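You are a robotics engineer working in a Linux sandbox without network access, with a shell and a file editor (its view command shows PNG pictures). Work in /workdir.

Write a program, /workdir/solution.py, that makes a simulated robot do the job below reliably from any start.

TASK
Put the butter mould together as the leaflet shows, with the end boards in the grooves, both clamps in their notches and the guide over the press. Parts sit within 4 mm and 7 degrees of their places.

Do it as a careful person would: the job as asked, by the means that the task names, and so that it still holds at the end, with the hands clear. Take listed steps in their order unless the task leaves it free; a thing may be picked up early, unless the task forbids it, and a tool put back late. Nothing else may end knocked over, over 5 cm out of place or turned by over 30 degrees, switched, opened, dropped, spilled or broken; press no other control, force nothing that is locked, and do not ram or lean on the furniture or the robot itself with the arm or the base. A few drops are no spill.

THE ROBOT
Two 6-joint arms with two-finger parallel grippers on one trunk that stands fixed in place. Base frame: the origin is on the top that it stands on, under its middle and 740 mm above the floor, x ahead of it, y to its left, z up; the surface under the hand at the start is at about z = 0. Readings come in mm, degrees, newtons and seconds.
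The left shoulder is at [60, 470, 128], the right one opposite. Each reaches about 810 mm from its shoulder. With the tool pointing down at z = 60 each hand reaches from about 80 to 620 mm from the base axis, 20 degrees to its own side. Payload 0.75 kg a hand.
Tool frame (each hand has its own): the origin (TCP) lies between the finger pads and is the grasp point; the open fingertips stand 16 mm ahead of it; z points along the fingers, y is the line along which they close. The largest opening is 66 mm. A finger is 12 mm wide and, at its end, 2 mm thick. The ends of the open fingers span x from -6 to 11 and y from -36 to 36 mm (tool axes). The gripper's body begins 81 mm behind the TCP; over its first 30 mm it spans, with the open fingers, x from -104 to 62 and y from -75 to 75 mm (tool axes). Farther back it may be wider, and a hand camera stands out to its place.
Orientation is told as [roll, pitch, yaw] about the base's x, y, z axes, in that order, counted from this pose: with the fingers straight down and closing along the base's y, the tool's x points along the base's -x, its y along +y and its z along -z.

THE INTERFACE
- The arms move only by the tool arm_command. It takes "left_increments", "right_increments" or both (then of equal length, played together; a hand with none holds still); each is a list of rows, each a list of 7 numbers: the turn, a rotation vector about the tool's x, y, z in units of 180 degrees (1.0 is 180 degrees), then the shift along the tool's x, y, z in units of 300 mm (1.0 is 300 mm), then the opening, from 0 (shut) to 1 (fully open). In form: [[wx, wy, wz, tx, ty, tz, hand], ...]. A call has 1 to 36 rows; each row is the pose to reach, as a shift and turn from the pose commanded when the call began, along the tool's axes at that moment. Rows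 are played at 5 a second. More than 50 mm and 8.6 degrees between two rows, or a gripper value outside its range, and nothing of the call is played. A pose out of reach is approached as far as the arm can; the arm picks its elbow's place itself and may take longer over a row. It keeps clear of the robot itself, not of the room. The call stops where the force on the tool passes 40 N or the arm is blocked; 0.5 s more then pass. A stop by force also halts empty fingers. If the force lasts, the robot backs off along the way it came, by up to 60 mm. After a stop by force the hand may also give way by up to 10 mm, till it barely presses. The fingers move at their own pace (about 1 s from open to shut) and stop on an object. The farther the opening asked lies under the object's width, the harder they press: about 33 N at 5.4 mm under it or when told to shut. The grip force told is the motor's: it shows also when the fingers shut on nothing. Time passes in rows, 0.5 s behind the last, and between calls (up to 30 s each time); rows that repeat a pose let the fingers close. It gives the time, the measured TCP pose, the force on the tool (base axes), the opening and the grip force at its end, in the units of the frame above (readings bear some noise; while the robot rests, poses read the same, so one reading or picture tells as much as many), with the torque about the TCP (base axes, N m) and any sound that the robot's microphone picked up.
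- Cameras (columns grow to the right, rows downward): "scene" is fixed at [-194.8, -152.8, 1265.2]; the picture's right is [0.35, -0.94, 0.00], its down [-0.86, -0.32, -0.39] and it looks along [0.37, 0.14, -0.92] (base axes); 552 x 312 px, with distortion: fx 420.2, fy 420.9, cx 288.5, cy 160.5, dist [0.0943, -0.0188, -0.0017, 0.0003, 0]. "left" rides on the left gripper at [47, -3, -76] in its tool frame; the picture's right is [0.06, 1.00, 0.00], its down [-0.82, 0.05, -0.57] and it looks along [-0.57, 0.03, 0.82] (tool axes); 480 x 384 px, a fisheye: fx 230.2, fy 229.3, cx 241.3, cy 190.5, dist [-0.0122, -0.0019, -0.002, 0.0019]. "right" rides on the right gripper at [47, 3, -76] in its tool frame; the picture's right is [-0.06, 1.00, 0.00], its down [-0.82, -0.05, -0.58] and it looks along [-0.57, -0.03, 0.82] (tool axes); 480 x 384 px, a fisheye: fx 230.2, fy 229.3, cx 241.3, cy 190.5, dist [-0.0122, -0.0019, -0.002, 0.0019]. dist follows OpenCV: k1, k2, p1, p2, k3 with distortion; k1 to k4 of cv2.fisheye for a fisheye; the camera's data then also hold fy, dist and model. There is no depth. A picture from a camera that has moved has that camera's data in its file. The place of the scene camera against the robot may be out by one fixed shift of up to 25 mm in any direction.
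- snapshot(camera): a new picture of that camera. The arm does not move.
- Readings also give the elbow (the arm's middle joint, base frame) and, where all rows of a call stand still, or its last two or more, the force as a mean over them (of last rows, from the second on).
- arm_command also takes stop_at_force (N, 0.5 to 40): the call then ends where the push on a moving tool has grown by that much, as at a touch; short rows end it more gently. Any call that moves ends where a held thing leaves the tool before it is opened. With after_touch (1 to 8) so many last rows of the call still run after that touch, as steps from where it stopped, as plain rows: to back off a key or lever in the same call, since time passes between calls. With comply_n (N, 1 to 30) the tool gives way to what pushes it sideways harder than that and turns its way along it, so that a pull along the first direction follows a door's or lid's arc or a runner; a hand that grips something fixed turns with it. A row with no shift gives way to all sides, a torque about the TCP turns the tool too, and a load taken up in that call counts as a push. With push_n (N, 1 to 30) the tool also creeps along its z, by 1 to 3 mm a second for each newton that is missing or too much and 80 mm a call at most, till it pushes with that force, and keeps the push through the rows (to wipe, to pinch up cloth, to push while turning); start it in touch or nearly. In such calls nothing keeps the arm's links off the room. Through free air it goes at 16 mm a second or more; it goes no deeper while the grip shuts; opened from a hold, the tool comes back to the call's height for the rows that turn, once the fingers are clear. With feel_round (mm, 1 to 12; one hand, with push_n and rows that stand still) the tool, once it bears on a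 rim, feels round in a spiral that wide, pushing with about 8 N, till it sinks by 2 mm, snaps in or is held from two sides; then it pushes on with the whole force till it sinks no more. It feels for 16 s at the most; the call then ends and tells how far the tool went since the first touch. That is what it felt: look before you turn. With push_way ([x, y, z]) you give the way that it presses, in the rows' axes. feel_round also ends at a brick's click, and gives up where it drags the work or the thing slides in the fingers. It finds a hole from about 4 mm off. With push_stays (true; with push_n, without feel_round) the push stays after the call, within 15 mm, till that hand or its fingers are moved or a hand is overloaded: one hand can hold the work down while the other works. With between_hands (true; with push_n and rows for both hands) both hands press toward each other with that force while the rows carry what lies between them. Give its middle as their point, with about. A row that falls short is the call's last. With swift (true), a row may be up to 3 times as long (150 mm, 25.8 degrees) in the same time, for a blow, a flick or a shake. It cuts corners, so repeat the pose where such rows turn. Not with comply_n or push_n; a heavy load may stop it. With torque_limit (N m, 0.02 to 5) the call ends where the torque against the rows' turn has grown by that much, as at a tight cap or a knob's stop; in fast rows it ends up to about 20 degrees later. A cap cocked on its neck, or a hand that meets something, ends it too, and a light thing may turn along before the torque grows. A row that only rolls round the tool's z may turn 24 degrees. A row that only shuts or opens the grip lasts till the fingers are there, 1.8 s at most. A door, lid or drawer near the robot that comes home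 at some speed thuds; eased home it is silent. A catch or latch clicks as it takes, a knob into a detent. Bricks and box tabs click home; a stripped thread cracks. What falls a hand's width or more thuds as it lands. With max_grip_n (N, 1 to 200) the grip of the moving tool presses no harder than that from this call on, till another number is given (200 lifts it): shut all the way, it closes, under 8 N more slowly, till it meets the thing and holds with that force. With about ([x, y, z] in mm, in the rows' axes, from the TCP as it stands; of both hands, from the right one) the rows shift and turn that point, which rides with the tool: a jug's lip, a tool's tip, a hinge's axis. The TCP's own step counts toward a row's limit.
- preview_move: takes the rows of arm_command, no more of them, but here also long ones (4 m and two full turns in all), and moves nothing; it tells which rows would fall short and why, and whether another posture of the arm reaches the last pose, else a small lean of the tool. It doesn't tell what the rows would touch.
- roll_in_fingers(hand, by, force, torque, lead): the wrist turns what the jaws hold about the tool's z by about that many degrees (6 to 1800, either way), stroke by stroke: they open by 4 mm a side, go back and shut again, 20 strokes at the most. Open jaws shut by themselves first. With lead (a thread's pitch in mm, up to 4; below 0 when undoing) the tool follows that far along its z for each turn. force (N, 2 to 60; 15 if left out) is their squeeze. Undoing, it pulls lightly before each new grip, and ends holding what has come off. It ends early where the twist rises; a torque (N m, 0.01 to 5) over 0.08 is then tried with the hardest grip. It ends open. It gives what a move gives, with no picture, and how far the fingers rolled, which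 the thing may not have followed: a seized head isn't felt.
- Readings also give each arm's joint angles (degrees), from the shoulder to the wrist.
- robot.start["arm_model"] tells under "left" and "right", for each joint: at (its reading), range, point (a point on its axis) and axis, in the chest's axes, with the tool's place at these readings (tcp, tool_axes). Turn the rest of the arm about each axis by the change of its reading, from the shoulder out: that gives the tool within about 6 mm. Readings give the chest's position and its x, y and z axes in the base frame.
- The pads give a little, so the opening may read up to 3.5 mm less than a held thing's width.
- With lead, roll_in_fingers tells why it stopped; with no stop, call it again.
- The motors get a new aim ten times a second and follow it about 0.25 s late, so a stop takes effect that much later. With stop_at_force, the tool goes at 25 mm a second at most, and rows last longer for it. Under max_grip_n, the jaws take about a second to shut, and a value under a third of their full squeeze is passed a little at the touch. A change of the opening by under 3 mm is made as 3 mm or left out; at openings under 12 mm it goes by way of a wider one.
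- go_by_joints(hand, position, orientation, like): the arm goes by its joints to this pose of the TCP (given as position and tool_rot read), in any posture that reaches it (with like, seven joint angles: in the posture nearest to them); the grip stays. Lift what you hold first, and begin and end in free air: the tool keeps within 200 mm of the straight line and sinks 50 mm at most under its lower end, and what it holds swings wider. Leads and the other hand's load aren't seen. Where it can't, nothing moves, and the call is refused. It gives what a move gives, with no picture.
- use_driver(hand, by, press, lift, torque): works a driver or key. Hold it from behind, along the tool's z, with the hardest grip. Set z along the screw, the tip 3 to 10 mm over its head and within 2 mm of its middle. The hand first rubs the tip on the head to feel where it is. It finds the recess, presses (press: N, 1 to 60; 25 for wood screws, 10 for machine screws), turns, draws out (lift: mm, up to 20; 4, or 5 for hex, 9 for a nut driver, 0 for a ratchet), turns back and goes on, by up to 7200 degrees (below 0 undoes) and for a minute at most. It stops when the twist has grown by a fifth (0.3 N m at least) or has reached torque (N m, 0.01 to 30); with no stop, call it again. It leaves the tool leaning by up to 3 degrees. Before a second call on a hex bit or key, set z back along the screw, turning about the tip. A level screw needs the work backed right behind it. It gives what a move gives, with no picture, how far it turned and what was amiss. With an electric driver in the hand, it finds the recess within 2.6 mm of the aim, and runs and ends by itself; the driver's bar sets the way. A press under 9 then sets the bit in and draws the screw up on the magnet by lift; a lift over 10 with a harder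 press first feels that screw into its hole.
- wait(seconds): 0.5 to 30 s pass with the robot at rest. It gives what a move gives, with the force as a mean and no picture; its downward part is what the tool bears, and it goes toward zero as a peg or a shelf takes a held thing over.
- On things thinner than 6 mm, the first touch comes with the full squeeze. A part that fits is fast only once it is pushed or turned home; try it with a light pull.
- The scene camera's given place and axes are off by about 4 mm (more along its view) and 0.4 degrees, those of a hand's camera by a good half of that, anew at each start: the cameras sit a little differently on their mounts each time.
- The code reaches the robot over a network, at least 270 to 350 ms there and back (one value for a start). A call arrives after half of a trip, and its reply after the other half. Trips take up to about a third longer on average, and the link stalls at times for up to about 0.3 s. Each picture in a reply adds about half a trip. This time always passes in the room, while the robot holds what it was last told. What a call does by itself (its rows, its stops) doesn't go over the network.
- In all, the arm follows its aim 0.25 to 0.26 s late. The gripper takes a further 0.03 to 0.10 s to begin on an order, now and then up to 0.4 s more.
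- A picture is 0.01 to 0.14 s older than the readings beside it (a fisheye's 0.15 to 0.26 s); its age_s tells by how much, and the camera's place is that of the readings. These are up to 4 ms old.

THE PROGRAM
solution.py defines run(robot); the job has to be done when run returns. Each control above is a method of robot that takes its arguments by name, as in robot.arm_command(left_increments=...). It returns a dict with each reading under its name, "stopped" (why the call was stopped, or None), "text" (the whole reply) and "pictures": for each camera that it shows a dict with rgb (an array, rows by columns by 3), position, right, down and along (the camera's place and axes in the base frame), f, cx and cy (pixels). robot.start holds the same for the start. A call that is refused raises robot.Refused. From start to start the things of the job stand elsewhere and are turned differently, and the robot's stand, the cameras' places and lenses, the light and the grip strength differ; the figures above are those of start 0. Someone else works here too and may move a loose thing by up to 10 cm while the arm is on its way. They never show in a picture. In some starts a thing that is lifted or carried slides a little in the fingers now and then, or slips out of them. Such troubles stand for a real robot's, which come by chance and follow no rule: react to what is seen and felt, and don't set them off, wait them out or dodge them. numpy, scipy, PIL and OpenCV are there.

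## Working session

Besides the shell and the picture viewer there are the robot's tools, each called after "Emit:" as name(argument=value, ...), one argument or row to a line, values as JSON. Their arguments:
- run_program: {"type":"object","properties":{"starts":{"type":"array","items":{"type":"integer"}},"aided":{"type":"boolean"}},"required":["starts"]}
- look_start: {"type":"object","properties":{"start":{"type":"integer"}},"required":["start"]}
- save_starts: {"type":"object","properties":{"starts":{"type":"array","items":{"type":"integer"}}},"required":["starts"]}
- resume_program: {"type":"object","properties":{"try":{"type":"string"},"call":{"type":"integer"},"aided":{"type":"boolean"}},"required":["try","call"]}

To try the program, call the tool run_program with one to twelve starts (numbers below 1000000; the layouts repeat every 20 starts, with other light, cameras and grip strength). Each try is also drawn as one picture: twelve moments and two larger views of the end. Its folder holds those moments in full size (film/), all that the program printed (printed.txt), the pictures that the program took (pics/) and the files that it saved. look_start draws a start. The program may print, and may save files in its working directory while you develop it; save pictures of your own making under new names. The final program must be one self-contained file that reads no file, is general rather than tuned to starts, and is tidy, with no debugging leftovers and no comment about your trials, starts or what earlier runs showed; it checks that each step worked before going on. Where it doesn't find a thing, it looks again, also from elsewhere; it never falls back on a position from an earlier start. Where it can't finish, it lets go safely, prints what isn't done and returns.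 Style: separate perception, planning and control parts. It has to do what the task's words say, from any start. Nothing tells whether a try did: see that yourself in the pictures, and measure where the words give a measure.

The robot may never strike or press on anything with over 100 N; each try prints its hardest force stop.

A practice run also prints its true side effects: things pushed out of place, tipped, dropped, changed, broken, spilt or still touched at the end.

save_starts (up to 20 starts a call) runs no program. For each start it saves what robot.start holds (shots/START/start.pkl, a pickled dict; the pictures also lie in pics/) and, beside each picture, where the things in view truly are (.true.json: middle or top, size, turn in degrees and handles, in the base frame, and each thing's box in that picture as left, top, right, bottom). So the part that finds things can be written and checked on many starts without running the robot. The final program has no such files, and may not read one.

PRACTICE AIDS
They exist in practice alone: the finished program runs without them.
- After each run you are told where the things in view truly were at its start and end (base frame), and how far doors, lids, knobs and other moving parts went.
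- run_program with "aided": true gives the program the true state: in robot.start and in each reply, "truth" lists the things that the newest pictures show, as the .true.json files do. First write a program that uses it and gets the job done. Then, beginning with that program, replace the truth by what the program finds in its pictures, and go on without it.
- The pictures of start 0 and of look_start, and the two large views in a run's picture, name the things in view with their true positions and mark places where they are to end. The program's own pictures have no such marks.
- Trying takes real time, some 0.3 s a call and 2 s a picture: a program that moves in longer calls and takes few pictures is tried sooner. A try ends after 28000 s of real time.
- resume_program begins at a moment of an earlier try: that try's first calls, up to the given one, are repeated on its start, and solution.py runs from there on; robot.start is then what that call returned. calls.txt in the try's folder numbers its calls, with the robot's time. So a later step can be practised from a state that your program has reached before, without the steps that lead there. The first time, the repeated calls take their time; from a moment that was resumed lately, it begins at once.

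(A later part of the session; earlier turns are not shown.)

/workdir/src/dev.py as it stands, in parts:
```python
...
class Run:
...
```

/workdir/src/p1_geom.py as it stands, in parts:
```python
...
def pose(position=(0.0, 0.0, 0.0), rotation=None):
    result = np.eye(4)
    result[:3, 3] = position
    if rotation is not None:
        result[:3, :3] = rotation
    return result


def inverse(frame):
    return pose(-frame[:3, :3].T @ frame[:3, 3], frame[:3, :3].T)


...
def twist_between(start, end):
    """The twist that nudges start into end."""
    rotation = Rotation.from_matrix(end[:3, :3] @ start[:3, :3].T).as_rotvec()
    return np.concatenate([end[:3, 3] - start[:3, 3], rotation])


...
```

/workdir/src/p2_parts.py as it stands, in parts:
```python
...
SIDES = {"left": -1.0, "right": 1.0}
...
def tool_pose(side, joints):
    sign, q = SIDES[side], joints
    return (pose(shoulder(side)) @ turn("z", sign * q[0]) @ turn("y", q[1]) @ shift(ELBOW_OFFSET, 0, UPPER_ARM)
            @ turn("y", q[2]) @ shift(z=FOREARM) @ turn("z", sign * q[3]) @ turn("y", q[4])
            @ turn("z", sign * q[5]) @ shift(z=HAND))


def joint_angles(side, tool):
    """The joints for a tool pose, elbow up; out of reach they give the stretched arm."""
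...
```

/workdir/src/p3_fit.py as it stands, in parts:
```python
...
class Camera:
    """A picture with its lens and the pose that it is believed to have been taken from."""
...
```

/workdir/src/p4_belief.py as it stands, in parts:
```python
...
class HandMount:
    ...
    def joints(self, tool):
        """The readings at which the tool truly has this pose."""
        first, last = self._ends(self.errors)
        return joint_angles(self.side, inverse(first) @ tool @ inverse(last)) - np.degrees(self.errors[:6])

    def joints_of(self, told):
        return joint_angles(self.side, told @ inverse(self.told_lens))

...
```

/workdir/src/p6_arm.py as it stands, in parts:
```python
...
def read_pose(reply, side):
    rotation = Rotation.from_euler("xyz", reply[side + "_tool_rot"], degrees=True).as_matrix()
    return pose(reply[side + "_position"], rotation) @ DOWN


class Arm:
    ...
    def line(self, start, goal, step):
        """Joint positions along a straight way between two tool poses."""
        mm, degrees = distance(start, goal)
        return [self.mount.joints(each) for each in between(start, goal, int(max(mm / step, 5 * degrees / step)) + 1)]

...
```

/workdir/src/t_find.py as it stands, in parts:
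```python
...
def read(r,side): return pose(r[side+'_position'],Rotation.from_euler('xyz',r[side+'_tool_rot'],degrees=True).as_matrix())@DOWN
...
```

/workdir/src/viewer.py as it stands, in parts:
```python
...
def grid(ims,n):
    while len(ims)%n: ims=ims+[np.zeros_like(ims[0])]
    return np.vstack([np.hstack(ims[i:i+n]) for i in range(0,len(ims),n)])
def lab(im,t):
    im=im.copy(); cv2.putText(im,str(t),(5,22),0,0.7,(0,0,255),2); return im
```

```bash
cd /workdir; cut -c1-240 runs/010_start36/printed.txt | awk '/end 2: 1.0 mm/,/Setback/' | head -75
```

```text
end 2: 1.0 mm and 0.3 degrees from its seat
== fit_part ['clamp']
    #180 r n28 at[ 340.4 -260.8   96.4] miss[ 1.9 -0.9 -2.6][ 0.3  0.2 -0. ] F[1.  0.5 3. ] w65.7
  #181 v45 t373 r 0.3s d[ 0.7  0.6 -0. ]   |clamp 2 <8:0.99 9:0.99> [-1.3 -0.7 -0. ] 6.0/5
== take ['clamp 2']
    #182 r n3 at[ 336.3 -259.3   77.8] miss[-0.7  0.5 -0.5][-0.   0.2  0.1] F[0.8 0.4 3.6] w53.6
  #183 v46 t375 r 0.2s d[-0.3  1.3  0.2]   |clamp 2 <11:0.99 9:0.99> [-1.3 -0.8 -0.3] 5.7/5
    #184 r n5 at[ 336.7 -260.1   51.2] miss[-0.3 -0.4  0.7][ 0.4 -0.1 -0.1] F[1.  1.  3.8] w53.6
    #185 opening 0 -> 13.0 f30.2 at[ 336.6 -260.5   49.5]
    #186 r n6 at[ 335.3 -261.7   80.7] miss[-1.2 -1.2 -0.8][-0.4  0.  -0.2] F[-0.2  0.2 -6.5] w13.0
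  #187 v47 t382 r 0.2s d[-0.5  0.8  0.1]   |clamp 2 <5:0.94 4:0.94> [-2.  -0.7 -0.1] 5.4/5 hold [ 0.5 -0.  44. ] [   0.4    0.4 -180. ]
    #189 r n37 at[202.5 -35.7 170.3] miss[-0.5  1.4 -0.4][-0.3 -0.6  0.2] F[0.9 1.5 4.4] w13.0
  #190 v48 t392 r 0.6s d[1.5 0.  0.5]   |base <-19:0.83 -23:0.83> [-0.6 -0.5  0.6] 0.7/0 |clamp 2 <-1:0.72 -3:0.72> [-1.5  0.7  0.6] 0.2/1 hold [ 0.8 -0.  44.2] [   0.4    0.3 -179.9]
    #191 r n4 at[203.9 -37.9 155.7] miss[ 1.4 -0.7 -0.3][-0.3 -0.2 -0.1] F[ 3.6 11.   1. ] w13.0
  #192 v49 t395 r 0.9s d[ 1.6  1.1 -0. ]   |base <2:0.82 1:0.82> [-0.5 -0.5  0.7] 0.7/0 |clamp 2 <1:0.74 -2:0.74> [-1.   0.5  0.5] 0.4/1 hold [ 0.7 -0.  44.3] [   0.4    0.4 -179.9]
    #193 r n2 at[201.4 -35.6 154.5] miss[-0.9  1.2  0.7][ 0.3 -0.2 -0.1] F[ 4.2 13.6  2.5] w13.0
    #194 r n1 at[203.4 -36.7 153.1] miss[1.  0.  0.8][ 0.2 -0.1 -0.2] F[ 0.9  5.1 -1.1] w13.0
    #195 r n1 at[202.9 -37.2 152.2] miss[ 0.6 -0.5  1.4][ 0.2 -0.   0.1] F[ 4.3 12.4  1.5] w13.0
  #196 v50 t400 r 0.8s d[1.2 1.1 0.3]   |base <5:0.82 3:0.82> [-0.5 -0.5  0.8] 0.7/0 |clamp 2 <1:0.74 -2:0.74> [-1.4  0.3  0.3] 0.7/1 hold [ 0.7 -0.  44.2] [   0.4    0.3 -179.9]
    #197 r n1 at[201.  -36.9 152.4] miss[-1.2 -0.3  1.4][ 0.1 -0.1  0.1] F[3.3 9.6 2. ] w13.0
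    #198 r n1 at[202.4 -36.9 152.3] miss[ 0.2 -0.3  2. ][ 0.2 -0.2 -0.1] F[3.2 9.1 3.3] w13.0
  #199 v51 t404 r 0.8s d[1.4 0.8 0.3]   |base <6:0.82 3:0.82> [-0.5 -0.5  0.8] 0.7/0 |clamp 2 <1:0.74 -2:0.74> [-0.7  0.4  0.4] 0.8/1 hold [ 0.7 -0.  44.2] [   0.5    0.3 -179.9]
    #200 r n1 at[202.5 -37.  152.4] miss[ 0.4 -0.4  1.3][ 0.2 -0.2 -0.3] F[3.1 8.6 2.3] w13.0
    #201 r n1 at[201.5 -36.3 146.8] miss[-0.6  0.2 -3.6][-0.3  0.4  0. ] F[-2.3 -5.1 -0.3] w13.0
    #202 r n2 at[202.2 -36.3 147.2] miss[ 0.1  0.2 -3.2][-0.2  0.1  0.2] F[ 3.1  7.9 -0.9] w13.0
  #203 v52 t409 r 0.9s d[1.6 0.7 0.2]   |base <4:0.83 2:0.84> [-0.4 -0.5  0.9] 0.7/0 |clamp 2 <1:0.75 -1:0.75> [-0.8  0.6  0.2] 0.6/1 hold [ 0.7 -0.  44.2] [   0.5    0.3 -179.9]
    #204 r n2 at[201.6 -36.3 147.6] miss[-0.5 -0.2 -2.8][-0.2  0.   0.3] F[ 1.4  6.8 -3.3] w13.0
    #205 r n1 at[201.6 -36.9 149.9] miss[-0.5 -0.8 -0.6][-0.4  0.1 -0.2] F[ 0.4  1.  -4.3] w13.0
    #206 r n1 at[201.8 -36.  150.1] miss[-0.2  0.2 -0.3][-0.2  0.   0.2] F[ 2.   6.2 -2. ] w13.0
   -- line_up (28.0,) None off [-0.1 -0.2 32.7] ends [-0.1 -0.5 32.5] [-0.1 -0.  32.9]
    #207 r n8T at[201.7 -35.  136.7] miss[-0.2  1.   1.7][ 0.1 -0.   0.2] F[0.4 1.1 3.9] w13.0
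   -- pass_gate (28.0,) True off [-1.1  0.1 19.2] ends [-1.1 -0.1 19.3] [-1.1  0.4 19.1]
  #208 v53 t417 r 0.8s d[1.6 1.  0.2]   |base <4:0.81 2:0.82> [-0.4 -0.3  0.9] 0.7/0 |clamp 2 <1:0.73 -2:0.73> [-1.2  0.6  0.5] 0.8/1 hold [ 0.8 -0.  44.3] [   0.5    0.3 -179.8]
    #209 r n2 at[202.  -35.2 135. ] miss[0.  0.7 0.9][-0.   0.   0.2] F[1.1 2.8 3.1] w13.0
  #210 v54 t419 r 0.9s d[1.4 1.1 0.2]   |base <4:0.81 2:0.81> [-0.4 -0.3  1. ] 0.7/0 |clamp 2 <1:0.74 -1:0.74> [-1.3  0.4 -0.1] 0.8/1 hold [ 0.7 -0.  44.3] [   0.5    0.4 -179.8]
    #211 r n1 at[201.9 -34.8 133.6] miss[-0.1  1.2 -0.1][-0.   0.1 -0.2] F[ 4.2 11.2  0.2] w13.0
    #212 r n1 at[201.9 -35.7 132.4] miss[-0.1  0.3  0.2][-0.  -0.  -0.1] F[ 4.8 13.9  0.9] w13.0
  #213 v55 t423 r 0.9s d[1.2 0.8 0.4]   |base <8:0.83 6:0.83> [-0.3 -0.3  1.1] 0.7/0 |clamp 2 <1:0.74 -2:0.73> [-0.6  0.7  0.3] 0.9/1 hold [ 0.7 -0.  44.4] [   0.5    0.5 -179.8]
    #214 r n1 at[201.9 -35.4 132.9] miss[-0.2  0.7  1.6][ 0.3 -0.   0.2] F[3.  9.9 0.8] w13.0
  #215 v56 t425 r 0.6s d[1.3 0.9 0.1]   |base <7:0.83 5:0.82> [-0.4 -0.4  1.1] 0.8/0 |clamp 2 <0:0.72 -2:0.72> [-0.4  1.1  0.6] 1.1/1 hold [ 0.7 -0.  44.4] [   0.6    0.5 -179.8]
    #216 r n1 at[201.6 -35.8 131. ] miss[-0.3  0.3 -0.5][ 0.3 -0.   0.1] F[ 3.6 13.8  0.6] w13.0
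   -- line_up (8.0,) None off [-0.6 -0.2 13.3] ends [-0.6 -0.3 13.5] [-0.6 -0.  13. ]
    #217 r n8T at[201.3 -35.  124.6] miss[-0.6  1.   7.8][ 0.7 -0.3 -0.1] F[ 0.8  4.9 16.3] w13.0
    #218 r n12T at[201.6 -35.1 124.6] miss[-0.3  1.   7.8][ 0.9 -0.5  0. ] F[-3.4 -6.4  8.7] w13.0
    #219 r n12T at[202.  -34.8 124.6] miss[0.1 1.3 7.8][ 0.9 -0.5  0. ] F[-3.6 -9.5  7.4] w13.0
    #220 r n12T at[202.2 -34.5 124.5] miss[0.3 1.5 7.7][ 1.1 -0.3 -0.1] F[-4.7 -8.1  8.1] w13.0
    #221 r n12T at[202.4 -34.6 124.4] miss[0.5 1.4 7.6][ 1.2 -0.4 -0.2] F[-3.4 -6.7  5.9] w13.0
   -- pass_gate (8.0,) False off [-2.   1.5  6.6] ends [-2.   1.6  7.7] [-2.   1.3  5.5]
    #222 r n9 at[203.7 -36.8 162.2] miss[ 1.3 -2.2 -2.8][-0.3  0.1 -0.1] F[ 0.2  1.4 -5.4] w13.0
  #223 v57 t447 r 1.1s d[1.4 0.8 0.2]   |base <7:0.84 4:0.84> [-0.4 -0.3  1.4] 1.0/0 |clamp 2 <-6:0.71 -3:0.71> [-1.2  0.2  0.5] 0.5/0 hold [ 0.8  0.1 43.9] [   0.6   -1.3 -179.9]
    #224 r n3 at[203.6 -36.  158.4] miss[1.  1.4 1.9][ 0.1 -0.2 -0.2] F[ 4.4 13.5  1.5] w13.0
  #225 v58 t450 r 1.6s d[1.5 0.5 0.2]   |base <4:0.79 1:0.80 -1:0.79> [-0.4 -0.4  1.3] 0.9/0 |clamp 2 <0:0.72 -2:0.72> [-0.5  0.4  0.7] 1.2/1 hold [ 0.8  0.1 44. ] [   0.6   -1.2 -179.9]
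    #226 r n2 at[201.9 -36.3 157. ] miss[-0.5  1.1  2.9][ 0.3 -0.2  0.1] F[ 3.9 11.6  1.2] w13.0
    #227 r n2 at[202.4 -37.6 154.2] miss[-0.  -0.3  1.6][ 0.2 -0.1  0.3] F[ 4.2 12.9  2.1] w13.0
  #228 v59 t455 r 1.6s d[1.4 0.8 0.2]   |base <2:0.78 -20:0.77 -11:0.83> [-0.4 -0.3  1.3] 0.8/0 |clamp 2 <1:0.73 -1:0.73> [-0.9  0.1  0.4] 1.0/1 hold [ 0.9  0.1 44. ] [   0.5   -1.3 -179.9]
    #229 r n1 at[202.5 -37.9 154.1] miss[ 0.2 -0.7  1.2][ 0.2  0.  -0.2] F[ 2.2  6.4 -0.5] w13.0
  #230 v60 t458 r 0.8s d[1.4 1.1 0.6]   |base <1:0.79 -6:0.83> [-0.3 -0.1  1.4] 0.8/0 |clamp 2 <1:0.73 -1:0.73> [-0.8  1.   0.6] 1.2/1 hold [ 0.8  0.  44.1] [   0.5   -1.2 -179.9]
    #231 r n1 at[201.  -37.5 154.7] miss[-1.2 -0.9  1.5][ 0.2 -0.1 -0.1] F[ 2.7  6.4 -0.1] w13.0
    #232 r n2 at[203.1 -37.  150.5] miss[ 0.9 -0.4 -1.2][ 0.  -0.  -0.1] F[-0.5 -0.9  2.2] w13.0
    #233 r n1 at[202.9 -36.7 149. ] miss[ 0.7 -0.1 -1.5][-0.1  0.   0.2] F[-1.6 -3.3  0.2] w13.0
    #234 r n1 at[202.2 -36.7 148.8] miss[-0.  -0.1 -1.7][-0.2  0.1  0.2] F[-1.  -4.3 -0.9] w13.0
  #235 v61 t464 r 1.1s d[1.4 0.9 0. ]   |base <-1:0.78 -1:0.77 -4:0.77> [-0.4 -0.3  1.4] 0.8/0 |clamp 2 <0:0.72 -2:0.72> [-1.1  0.9  0.8] 0.7/1 hold [ 0.9  0.  44. ] [   0.5   -1.3 -179.9]
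    #236 r n1 at[200.9 -37.  148.5] miss[-1.2  0.1 -1.9][-0.3  0.1 -0. ] F[ 4.4 13.6  0.2] w13.0
    #237 r n1 at[201.3 -37.  148.7] miss[-0.8  0.1 -1.7][-0.3  0.1 -0. ] F[ 1.7  6.8 -2.3] w13.0
    #238 r n1 at[203.8 -38.  150.7] miss[ 1.7 -0.9  0.3][ 0.   0.2 -0. ] F[ 3.9  9.7 -0.1] w13.0
    #239 r n1 at[200.7 -37.3 151. ] miss[-1.4 -0.2  0.6][ 0.   0.1 -0. ] F[ 3.1 10.6  0.7] w13.0
    #240 r n1 at[201.9 -37.7 151.1] miss[-0.2 -0.5  0.6][ 0.  -0.2 -0. ] F[ 1.4  4.6 -1.9] w13.0
   -- line_up (28.0,) None off [ 0.5 -0.2 33.6] ends [ 0.5 -0.2 33.6] [ 0.5 -0.2 33.7]
    #241 r n9T at[203.2 -35.8 136.1] miss[1.2 1.1 1.1][ 0.2 -0.2 -0.1] F[0.7 1.9 3.6] w13.0
   -- pass_gate (28.0,) True off [-0.8  1.7 18.6] ends [-0.8  1.8 18.8] [-0.8  1.5 18.5]
  #242 v62 t475 r 0.7s d[ 1.4  1.  -0.1]   |base <1:0.78 -12:0.82> [-0.3 -0.4  1.3] 0.8/0 |clamp 2 <0:0.70 -2:0.70> [-0.9 -0.   0.1] 1.0/1 hold [ 0.8  0.  44. ] [   0.5   -1.3 -179.9]
    #243 r n2 at[202.8 -34.9 134.5] miss[0.7 2.2 0.7][ 0.2 -0.2 -0. ] F[0.7 1.3 3.3] w13.0
    #244 r n2 at[201.5 -35.7 131.7] miss[-0.6  1.4 -0.7][0.  0.1 0.4] F[-0.1  2.3  2.7] w13.0
    #245 r n1 at[201.2 -36.3 130.9] miss[-0.9  0.7  0. ][-0.1  0.2  0.2] F[-0.4  2.6  3.1] w13.0
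    #246 r n1 at[201.1 -36.5 130.6] miss[-0.9  0.5  0.2][-0.1  0.2  0.2] F[-0.3  2.   3.2] w13.0
```

```bash
cd /workdir; export OMP_NUM_THREADS=1; cat src/plot.py; cat > src/joints.py <<'EOF'
exec(open('/workdir/src/dev.py').read())
def series(path):
    log,_=pickle.load(open(f'/workdir/runs/{path}/log.pkl','rb')); s=log[0][2]
    q={k:joint_angles(k,read_pose(s,k)) for k in SIDES}; cmd={k:tool_pose(k,q[k]) for k in SIDES}; out=[]
    for i,(kind,kw,r) in enumerate(log):
        if kind!='arm_command': continue
        for k in SIDES:
            new=joint_angles(k,read_pose(r,k))
            if k+'_increments' in kw:
                rows=kw[k+'_increments']; c0=joint_angles(k,cmd[k]); row=np.array(rows[-1])
                cmd[k]=cmd[k]@pose(row[3:6]*300,Rotation.from_rotvec(row[:3]*np.pi).as_matrix())
                out.append(dict(i=i,side=k,n=len(rows),q0=q[k],q1=new,c0=c0,c1=joint_angles(k,cmd[k]),F=np.array(r[k+'_wrist_force']),w=r[k+'_grip_width'],stop=r['stopped']))
                if r['stopped']: cmd[k]=tool_pose(k,new)
            q[k]=new
    return out
if __name__=='__main__':
    import re
    ims=[]
    for path in sys.argv[1:]:
        touch={int(m[1]) for m in re.finditer(r'#(\d+) [lr] n\d+T',open(f'/workdir/runs/{path}/printed.txt').read())}
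        S=[d for d in series(path) if d['n']<=4 and d['i'] not in touch and d['i']-1 not in touch and d['w']<50]
        for j in range(6):
            im=np.full((300,300,3),255,np.uint8); R=1.8 if j==1 else 0.8
            cv2.line(im,(0,150),(300,150),(200,200,200)); cv2.line(im,(150,0),(150,300),(200,200,200)); cv2.line(im,(0,300),(300,0),(220,220,220))
            for d in S: cv2.circle(im,(int(150+150*(d['c1']-d['q0'])[j]/R),int(150-150*(d['q1']-d['q0'])[j]/R)),2,(255,0,0) if d['side']=='left' else (0,0,255),-1)
            ims.append(lab(im,f'{path[-2:]} q{j+1} +-{R}'))
    cv2.imwrite('/workdir/view/a.png',grid(ims,6))
EOF
python3 src/joints.py 010_start36 010_start21 010_start31
```

```text
import cv2, numpy as np
def plot(series,W=480,H=360,title='',equal=False):
    im=np.full((H,W,3),255,np.uint8)
    X=np.concatenate([s[0] for s in series]); Y=np.concatenate([s[1] for s in series])
    x0,x1,y0,y1=X.min(),X.max()+1e-9,Y.min(),Y.max()+1e-9
    f=lambda x,y:(int(45+(x-x0)/(x1-x0)*(W-60)),int(H-25-(y-y0)/(y1-y0)*(H-50)))
    for v in np.linspace(y0,y1,5): cv2.line(im,f(x0,v),f(x1,v),(225,225,225)); cv2.putText(im,'%.2f'%v,(0,f(x0,v)[1]),0,.4,(0,0,0))
    for v in np.linspace(x0,x1,5): cv2.line(im,f(v,y0),f(v,y1),(225,225,225)); cv2.putText(im,'%.2f'%v,(f(v,y0)[0]-20,H-8),0,.4,(0,0,0))
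    for s,c in zip(series,[(200,0,0),(0,0,220),(0,150,0),(0,140,220),(150,0,150),(0,0,0)]*4):
        pts=[f(x,y) for x,y in zip(s[0],s[1])]
        if len(s)<3:
            for a,b in zip(pts,pts[1:]): cv2.line(im,a,b,c,1,cv2.LINE_AA)
        for a in pts: cv2.circle(im,a,2,c,-1)
    cv2.putText(im,title,(50,15),0,.5,(0,0,0)); return im
```

View /workdir/view/a.png

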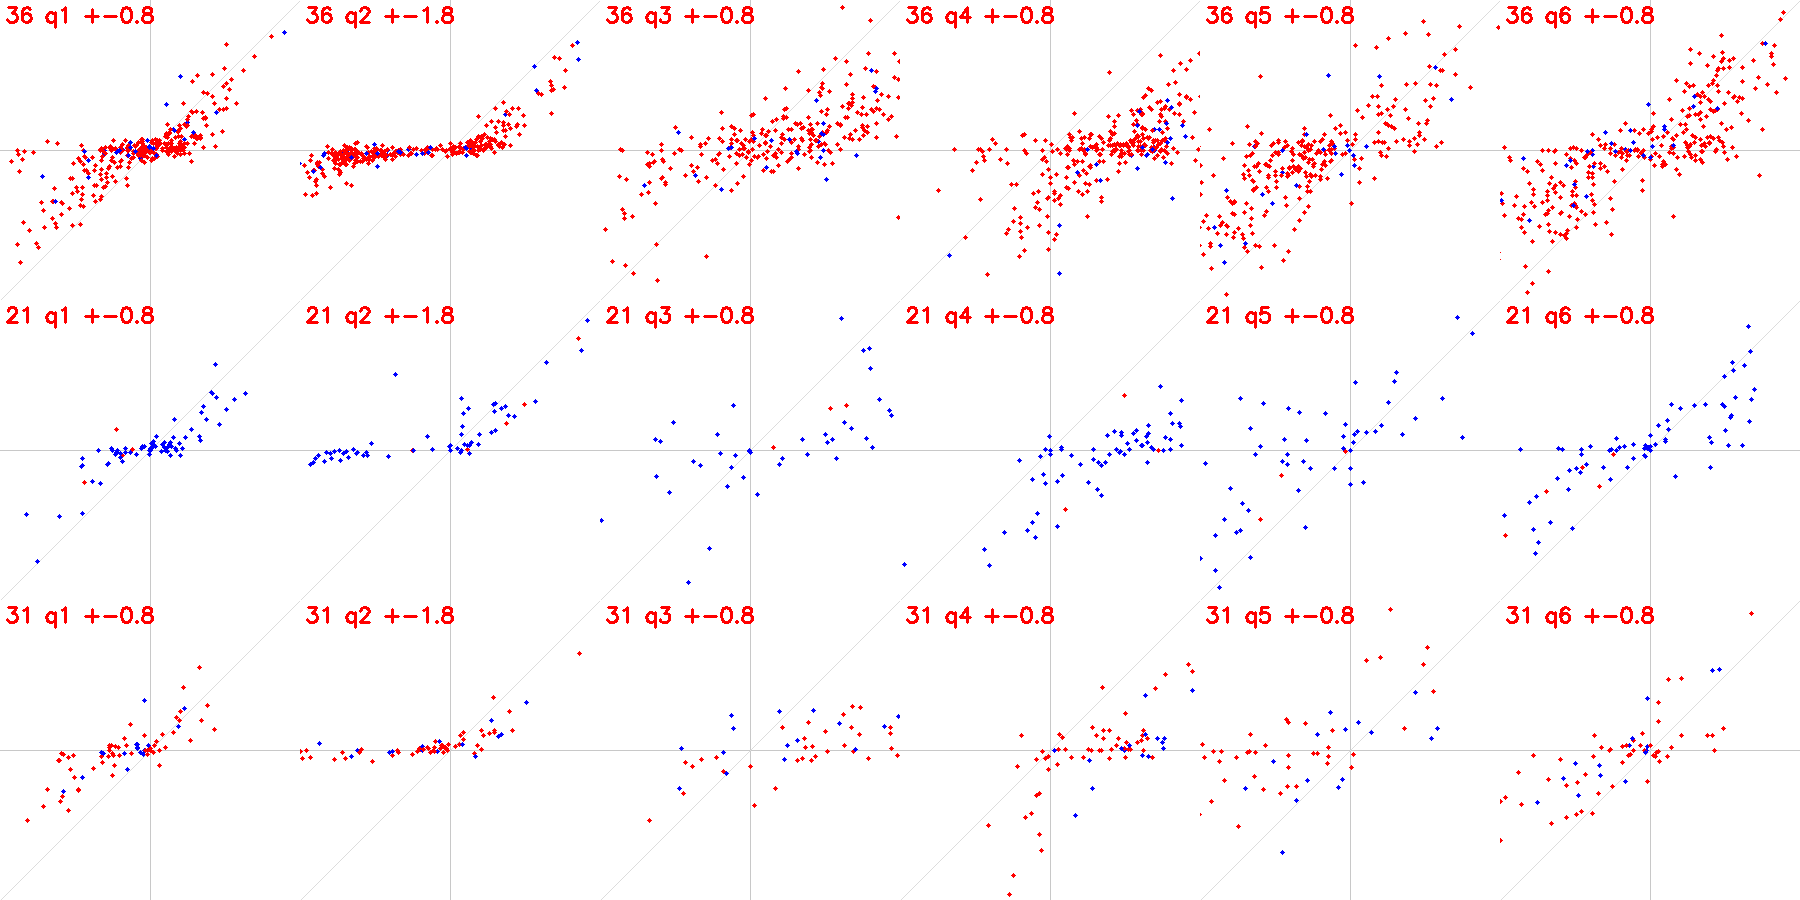

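```bash
cd /workdir; export OMP_NUM_THREADS=1; cat > /tmp/s.py <<'EOF'
__name__='x'
exec(open('/workdir/src/joints.py').read())
import re
path='010_start36'
touch={int(m[1]) for m in re.finditer(r'#(\d+) [lr] n\d+T',open(f'/workdir/runs/{path}/printed.txt').read())}
A=series(path)
S=[d for d in A if d['n']<=4 and d['i'] not in touch and d['i']-1 not in touch and d['w']<50 and d['side']=='right' and 190<d['i']<620]
print(len(S))
E=np.array([d['c1']-d['q1'] for d in S]); D=np.array([d['q1']-d['q0'] for d in S]); C=np.array([d['c1']-d['c0'] for d in S]); E0=np.array([d['c0']-d['q0'] for d in S])
print('mean e',E.mean(0),'sd',E.std(0)); print(np.corrcoef(E.T))
for j in range(6):
    X=np.c_[np.ones(len(S)),E0,C]; b,*_=np.linalg.lstsq(X,D[:,j],rcond=None); print(j+1,b,'res %.3f'%(D[:,j]-X@b).std())
for d in A:
    if 190<d['i']<218: print(d['i'],d['n'],'dc',d['c1']-d['c0'],'dq',d['q1']-d['q0'],'e',d['c1']-d['q1'])
EOF
python3 /tmp/s.py
```

```text
203
mean e [-0.02 -0.41  0.11  0.35 -0.16 -0.04] sd [0.14 0.67 0.29 0.17 0.23 0.23]
[[ 1.    0.2  -0.1  -0.49  0.14  0.56]
 [ 0.2   1.   -0.37 -0.07  0.26  0.19]
 [-0.1  -0.37  1.    0.16 -0.65 -0.05]
 [-0.49 -0.07  0.16  1.   -0.07 -0.41]
 [ 0.14  0.26 -0.65 -0.07  1.    0.12]
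 [ 0.56  0.19 -0.05 -0.41  0.12  1.  ]]
1 [ 0.02  0.48 -0.02  0.   -0.02  0.01 -0.01  0.55 -0.02 -0.02 -0.02  0.01 -0.  ] res 0.081
2 [ 0.06  0.06  0.15  0.05  0.04  0.04  0.02  0.05  0.26 -0.18 -0.12 -0.14 -0.05] res 0.132
3 [ 0.06  0.08 -0.01  0.49 -0.11  0.12 -0.03 -0.04  0.05  0.73  0.08  0.05  0.05] res 0.168
4 [-0.18  0.02  0.01 -0.01  0.53 -0.06  0.04  0.06  0.    0.02  0.75 -0.02 -0.02] res 0.131
5 [ 0.    0.   -0.01 -0.08  0.13  0.48 -0.01  0.05 -0.04 -0.26 -0.09  0.55 -0.06] res 0.163
6 [ 0.07 -0.06 -0.04  0.13 -0.14  0.17  0.57  0.01 -0.05 -0.12  0.06 -0.03  0.62] res 0.151
191 5 dc [-0.57 -1.55  2.96  0.63 -3.13  0.63] dq [-0.37 -0.01  2.93  0.27 -2.97  0.33] e [-0.19 -1.19  0.44  0.47 -0.52  0.21]
193 3 dc [ 0.48  0.05  0.24  0.2  -0.39 -0.04] dq [ 0.31 -0.06  0.26  0.19 -0.67  0.21] e [-0.02 -1.08  0.42  0.47 -0.25 -0.04]
194 2 dc [-0.45  0.08  0.24  0.03 -0.15 -0.49] dq [-0.28  0.04  0.21  0.03 -0.11 -0.18] e [-0.19 -1.04  0.45  0.47 -0.28 -0.35]
195 2 dc [ 0.29  0.07  0.25  0.02 -0.23 -0.04] dq [ 0.   -0.08  0.3   0.08 -0.17 -0.3 ] e [ 0.1  -0.89  0.4   0.41 -0.34 -0.1 ]
197 2 dc [ 0.12  0.06  0.    0.08 -0.04  0.44] dq [ 0.2  -0.07  0.09 -0.   -0.02  0.2 ] e [ 0.01 -0.76  0.31  0.49 -0.37  0.13]
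198 2 dc [-0.43  0.13  0.06  0.03 -0.15 -0.01] dq [-0.15 -0.01  0.03 -0.03 -0.16  0.06] e [-0.26 -0.62  0.35  0.54 -0.36  0.07]
200 2 dc [ 0.27  0.14 -0.16  0.07  0.2  -0.05] dq [-0.01 -0.04  0.06 -0.   -0.02  0.19] e [ 0.01 -0.44  0.13  0.61 -0.14 -0.18]
201 2 dc [ 0.01  1.67 -0.31  0.06 -0.02 -0.5 ] dq [-0.01  0.72 -0.05  0.36  0.05 -0.34] e [ 0.03  0.5  -0.13  0.31 -0.21 -0.33]
202 3 dc [ 0.01 -1.7  -0.03 -0.32  0.02  0.03] dq [ 0.02 -0.1   0.06 -0.25 -0.14 -0.15] e [ 0.02 -1.1  -0.23  0.24 -0.05 -0.16]
204 3 dc [ 0.14 -0.08 -0.25 -0.03  0.51  0.59] dq [ 0.12 -0.1   0.03 -0.08  0.02  0.12] e [ 0.05 -1.08 -0.5   0.3   0.44  0.31]
205 2 dc [-0.03 -0.06 -0.27  0.03  0.14  0.11] dq [-0.01  0.   -0.42 -0.02  0.66  0.47] e [ 0.02 -1.14 -0.34  0.35 -0.08 -0.05]
206 2 dc [-0.03 -0.07  0.04  0.04 -0.49 -0.49] dq [ 0.    0.04 -0.12  0.03 -0.15 -0.4 ] e [-0.01 -1.24 -0.19  0.37 -0.41 -0.14]
207 9 dc [-0.02  1.84  2.81  0.03 -2.85  0.34] dq [ 0.01  0.31  2.11  0.08 -2.72 -0.03] e [-0.03  0.29  0.51  0.32 -0.54  0.23]
209 3 dc [-0.02  0.03  0.2   0.02 -0.25  0.02] dq [-0.06  0.12  0.19  0.03 -0.18 -0.05] e [ 0.01  0.19  0.52  0.31 -0.62  0.3 ]
211 2 dc [ 0.03 -1.66  0.4  -0.06 -0.26  0.04] dq [ 0.05  0.04  0.18 -0.   -0.22  0.36] e [-0.01 -1.51  0.74  0.25 -0.66 -0.02]
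212 2 dc [-0.01 -0.09  0.42 -0.04 -0.36 -0.48] dq [ 0.   -0.18  0.52 -0.09 -0.4  -0.07] e [-0.03 -1.41  0.64  0.3  -0.62 -0.43]
214 2 dc [-0.01  0.07  0.14 -0.05 -0.18 -0.16] dq [-0.01 -0.07  0.07  0.03 -0.24 -0.41] e [-0.03 -1.28  0.71  0.22 -0.57 -0.18]
216 2 dc [-0.01  0.    0.16 -0.04 -0.05  0.39] dq [ 0.   -0.06  0.5  -0.   -0.44  0.01] e [-0.04 -1.22  0.37  0.18 -0.17  0.19]
217 9 dc [-0.    2.14  1.79 -0.03 -2.31  0.04] dq [ 0.12 -0.02  1.28 -0.12 -1.81  0.29] e [-0.17  0.94  0.88  0.27 -0.67 -0.07]
```

```bash
cd /workdir; export OMP_NUM_THREADS=1; cat > /tmp/s.py <<'EOF'
exec(open('/workdir/src/dev.py').read())
R=Run('010_start36'); m=R.B.mounts['right']
for i in range(190,218):
    k,kw,r=R.log[i]
    if k=='arm_command': print(i,'cmd  t%.1f'%r['time'],joint_angles('right',read_pose(r,'right')),r['right_joint angles'] if 'right_joint angles' in r else [x for x in r if 'joint' in x],r['right_position'],r['right_tool_rot'])
    else:
        c=Camera('right',r['pictures']['right']); print(i,'snap       ',m.joints_of(c.told))
print(R.log[216][2]['text'])
print({k:v for k,v in R.log[215][2]['pictures']['right'].items() if k!='rgb'})
EOF
python3 /tmp/s.py
```

```text
190 snap        [ 72.66  23.8   68.39  -2.35  87.92 -34.32]
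191 cmd  t395.0 [ 72.42  23.54  71.68  -2.01  84.88 -33.91] [72.4, 23.6, 0.0, 71.6, -2.0, 85.0, -34.0] [209.4, -21.4, 152.3] [-1.6, 1.2, 106.5]
192 snap        [ 72.3   23.77  71.24  -2.01  85.01 -34.03]
193 cmd  t397.7 [ 72.73  23.48  71.95  -1.81  84.21 -33.7 ] [72.7, 23.5, 0.0, 71.9, -1.8, 84.3, -33.7] [206.7, -19.2, 151.4] [-1.7, 0.7, 106.6]
194 cmd  t398.9 [ 72.45  23.52  72.15  -1.78  84.1  -33.88] [72.5, 23.5, 0.0, 72.2, -1.8, 84.1, -34.0] [208.7, -20.3, 150.0] [-1.6, 0.8, 106.5]
195 cmd  t400.1 [ 72.45  23.44  72.45  -1.7   83.93 -34.18] [72.5, 23.5, 0.0, 72.4, -1.8, 84.0, -34.2] [208.2, -20.8, 149.1] [-1.5, 0.8, 106.8]
196 snap        [ 72.36  23.65  72.06  -1.79  84.02 -34.24]
197 cmd  t402.6 [ 72.66  23.37  72.54  -1.7   83.91 -33.97] [72.7, 23.4, 0.0, 72.5, -1.8, 84.0, -34.0] [206.5, -20.6, 149.2] [-1.5, 0.8, 106.8]
198 cmd  t403.8 [ 72.51  23.36  72.57  -1.73  83.75 -33.92] [72.5, 23.4, 0.0, 72.5, -1.8, 83.9, -33.9] [207.9, -20.6, 149.1] [-1.6, 0.7, 106.6]
199 snap        [ 72.4   23.53  72.27  -1.78  83.85 -34.01]
200 cmd  t406.3 [ 72.5   23.32  72.63  -1.73  83.74 -33.72] [72.5, 23.3, 0.0, 72.6, -1.8, 83.8, -33.7] [207.9, -20.8, 149.1] [-1.6, 0.7, 106.4]
201 cmd  t407.5 [ 72.49  24.04  72.58  -1.37  83.78 -34.07] [72.5, 24.0, 0.0, 72.6, -1.4, 83.7, -34.1] [206.9, -20.2, 143.4] [-0.9, 1.1, 106.7]
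202 cmd  t408.9 [ 72.51  23.95  72.64  -1.62  83.65 -34.22] [72.5, 24.0, 0.0, 72.6, -1.7, 83.7, -34.2] [207.6, -20.2, 143.9] [-1.2, 1.1, 106.9]
203 snap        [ 72.39  24.1   72.3   -1.72  83.74 -34.3 ]
204 cmd  t411.6 [ 72.63  23.84  72.67  -1.7   83.67 -34.09] [72.6, 23.9, 0.0, 72.6, -1.7, 83.8, -34.1] [206.9, -20.2, 144.6] [-1.3, 1.1, 106.9]
205 cmd  t412.8 [ 72.62  23.85  72.24  -1.73  84.33 -33.62] [72.6, 23.9, 0.0, 72.3, -1.7, 84.3, -33.7] [206.9, -20.8, 146.8] [-1.2, 1.3, 106.4]
206 cmd  t413.9 [ 72.62  23.88  72.13  -1.7   84.17 -34.02] [72.6, 23.8, 0.0, 72.3, -1.7, 84.1, -34.0] [207.1, -19.8, 147.1] [-1.3, 1.1, 106.8]
207 cmd  t416.6 [ 72.63  24.19  74.23  -1.63  81.45 -34.04] [72.6, 24.2, 0.0, 74.3, -1.7, 81.4, -34.1] [207.0, -18.9, 133.6] [-1.4, 0.8, 106.9]
208 snap        [ 72.48  24.38  73.95  -1.66  81.43 -34.15]
209 cmd  t419.2 [ 72.57  24.31  74.42  -1.6   81.28 -34.1 ] [72.6, 24.3, 0.0, 74.4, -1.7, 81.3, -34.1] [207.3, -19.2, 131.6] [-1.3, 0.9, 106.9]
210 snap        [ 72.5   24.46  74.13  -1.66  81.31 -34.13]
211 cmd  t421.7 [ 72.62  24.36  74.61  -1.6   81.06 -33.74] [72.6, 24.3, 0.0, 74.6, -1.7, 81.1, -33.7] [206.9, -19.1, 130.3] [-1.3, 0.9, 106.6]
212 cmd  t422.9 [ 72.62  24.18  75.13  -1.69  80.66 -33.81] [72.6, 24.2, 0.0, 75.1, -1.7, 80.7, -33.9] [206.9, -20.0, 129.1] [-1.4, 0.9, 106.7]
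213 snap        [ 72.5   24.37  74.8   -1.67  80.7  -33.99]
214 cmd  t425.4 [ 72.62  24.11  75.2   -1.66  80.42 -34.22] [72.6, 24.1, 0.0, 75.2, -1.7, 80.5, -34.2] [207.0, -19.5, 129.3] [-1.5, 0.7, 107.1]
215 snap        [ 72.5   24.27  74.96  -1.68  80.4  -34.36]
216 cmd  t427.6 [ 72.62  24.05  75.7   -1.66  79.98 -34.21] [72.6, 24.0, 0.0, 75.7, -1.7, 80.0, -34.3] [206.8, -20.1, 127.2] [-1.5, 0.7, 107.1]
217 cmd  t430.2 [ 72.74  24.03  76.98  -1.78  78.17 -33.92] [72.8, 24.1, 0.0, 76.9, -1.9, 78.3, -33.9] [206.4, -19.3, 120.8] [-1.9, 0.3, 107.0]
time: 427.6
left_position: [312.0, 464.8, 238.4]
left_tool_rot: [-1.0, -1.9, -1.6]
left_wrist_force: [-1.0, -0.4, 0.6]
left_moment: [-0.02, 0.01, 0.02]
left_grip_width: 65.7
left_gripper_force: 0.1
left_joint angles: [0.3, -21.5, 0.0, 109.7, 1.1, 89.9, -1.3]
left_elbow: [6.0, 470.0, 429.1]
right_position: [206.8, -20.1, 127.2]
right_tool_rot: [-1.5, 0.7, 107.1]
right_wrist_force: [3.6, 13.8, 0.6]
right_moment: [-0.22, 0.17, -0.03]
right_grip_width: 13.0
right_gripper_force: 29.9
right_joint angles: [72.6, 24.0, 0.0, 75.7, -1.7, 80.0, -34.3]
right_elbow: [113.2, -302.0, 378.0]
right joints allow a turn about the tool's z of: [210.0, -140.0]
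chest position: [0.1, 0.1, 128.1]
chest axes: [[1.0, 0.0, 0.0], [0.0, 1.0, 0.0], [0.0, 0.0, 1.0]]
{'position': array([216.4, -64. , 205.3]), 'right': array([-0.97, -0.24, -0.03]), 'down': array([-0.21,  0.8 ,  0.57]), 'along': array([-0.11,  0.56, -0.82]), 'f': 230.2, 'cx': 241.3, 'cy': 190.5, 'fy': 229.3, 'dist': array([-0.01, -0.  , -0.  ,  0.  ]), 'model': 'fisheye', 'age_s': 0.206}
```

```bash
cd /workdir; export OMP_NUM_THREADS=1; cat > /tmp/s.py <<'EOF'
exec(open('/workdir/src/dev.py').read())
for path in ('010_start36','010_start21','010_start31'):
  log,_=pickle.load(open(f'/workdir/runs/{path}/log.pkl','rb'))
  for side in SIDES:
    last=log[0][2]; rows=[]
    for k,kw,r in log:
        if k=='arm_command': last=r
        if side in r.get('pictures',{}):
            p=r['pictures'][side]; axes=np.array([p['right'],p['down'],p['along']]).T; T=read_pose(last,side)
            L=inverse(T)@pose(p['position'],Rotation.from_matrix(axes).as_matrix()); rows.append((T,L))
    P=np.array([L[:3,3] for T,L in rows]); A=np.array([np.degrees(twist_between(rows[0][1],L)[3:]) for T,L in rows])
    X=np.vstack([np.c_[np.eye(3),T[:3,:3].T] for T,L in rows]); b,*_=np.linalg.lstsq(X,P.ravel(),rcond=None)
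    print(path,side,len(rows),'first',P[0],'mean',P.mean(0),'sd',P.std(0),'| tool/world',b,'res %.2f'%(P.ravel()-X@b).std(),'| ang mean',A.mean(0),'sd',A.std(0))
    X=np.vstack([np.c_[np.eye(3),T[:3,:3].T] for T,L in rows]); b,*_=np.linalg.lstsq(X,A.ravel(),rcond=None); print('     ang tool/world',b,'res %.3f'%(A.ravel()-X@b).std())
EOF
python3 /tmp/s.py
```

```text
010_start36 left 56 first [ 47.3   -3.85 -75.27] mean [ 46.76  -3.36 -75.12] sd [0.44 0.43 0.22] | tool/world [ 47.08  -2.77 -75.85  -0.02  -0.94  -0.67] res 0.17 | ang mean [0.06 0.04 0.03] sd [0.03 0.03 0.03]
     ang tool/world [ 0.07  0.03 -0.03  0.03  0.   -0.06] res 0.030
010_start36 right 188 first [ 46.45   3.53 -75.75] mean [ 46.2    2.25 -75.75] sd [0.3  0.54 0.22] | tool/world [ 47.03   2.79 -75.44   0.44   1.02   0.4 ] res 0.19 | ang mean [ 0.08 -0.06  0.01] sd [0.03 0.04 0.03]
     ang tool/world [ 0.07 -0.04 -0.05  0.03 -0.   -0.06] res 0.033
010_start21 left 66 first [ 47.36  -3.68 -75.17] mean [ 46.29  -3.05 -75.29] sd [0.27 0.38 0.23] | tool/world [ 47.04  -2.8  -75.91  -0.3   -0.8   -0.69] res 0.18 | ang mean [-0.04 -0.01  0.02] sd [0.03 0.04 0.04]
     ang tool/world [-0.03  0.03  0.07 -0.04 -0.02  0.05] res 0.034
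010_start21 right 9 first [ 46.21   3.73 -75.73] mean [ 46.02   2.72 -75.73] sd [0.18 0.47 0.14] | tool/world [ 46.86   2.93 -76.6    0.73   0.76  -0.8 ] res 0.11 | ang mean [-0.04  0.04  0.01] sd [0.02 0.04 0.03]
     ang tool/world [-0.08  0.02  0.16 -0.05 -0.03  0.14] res 0.025
010_start31 left 41 first [ 47.67  -2.6  -75.25] mean [ 47.66  -2.88 -75.33] sd [0.28 0.43 0.2 ] | tool/world [ 47.01  -2.81 -75.76  -0.74   0.21  -0.49] res 0.17 | ang mean [ 0.    0.07 -0.05] sd [0.04 0.03 0.03]
     ang tool/world [-0.    0.1  -0.01 -0.02 -0.03  0.03] res 0.031
010_start31 right 62 first [ 46.25   2.53 -75.94] mean [ 47.31   1.99 -75.86] sd [0.56 0.23 0.24] | tool/world [ 47.01   2.84 -76.01   0.89  -0.56  -0.18] res 0.20 | ang mean [-0.02 -0.01 -0.01] sd [0.03 0.04 0.03]
     ang tool/world [-0.03 -0.03  0.02 -0.02 -0.01  0.03] res 0.035
```

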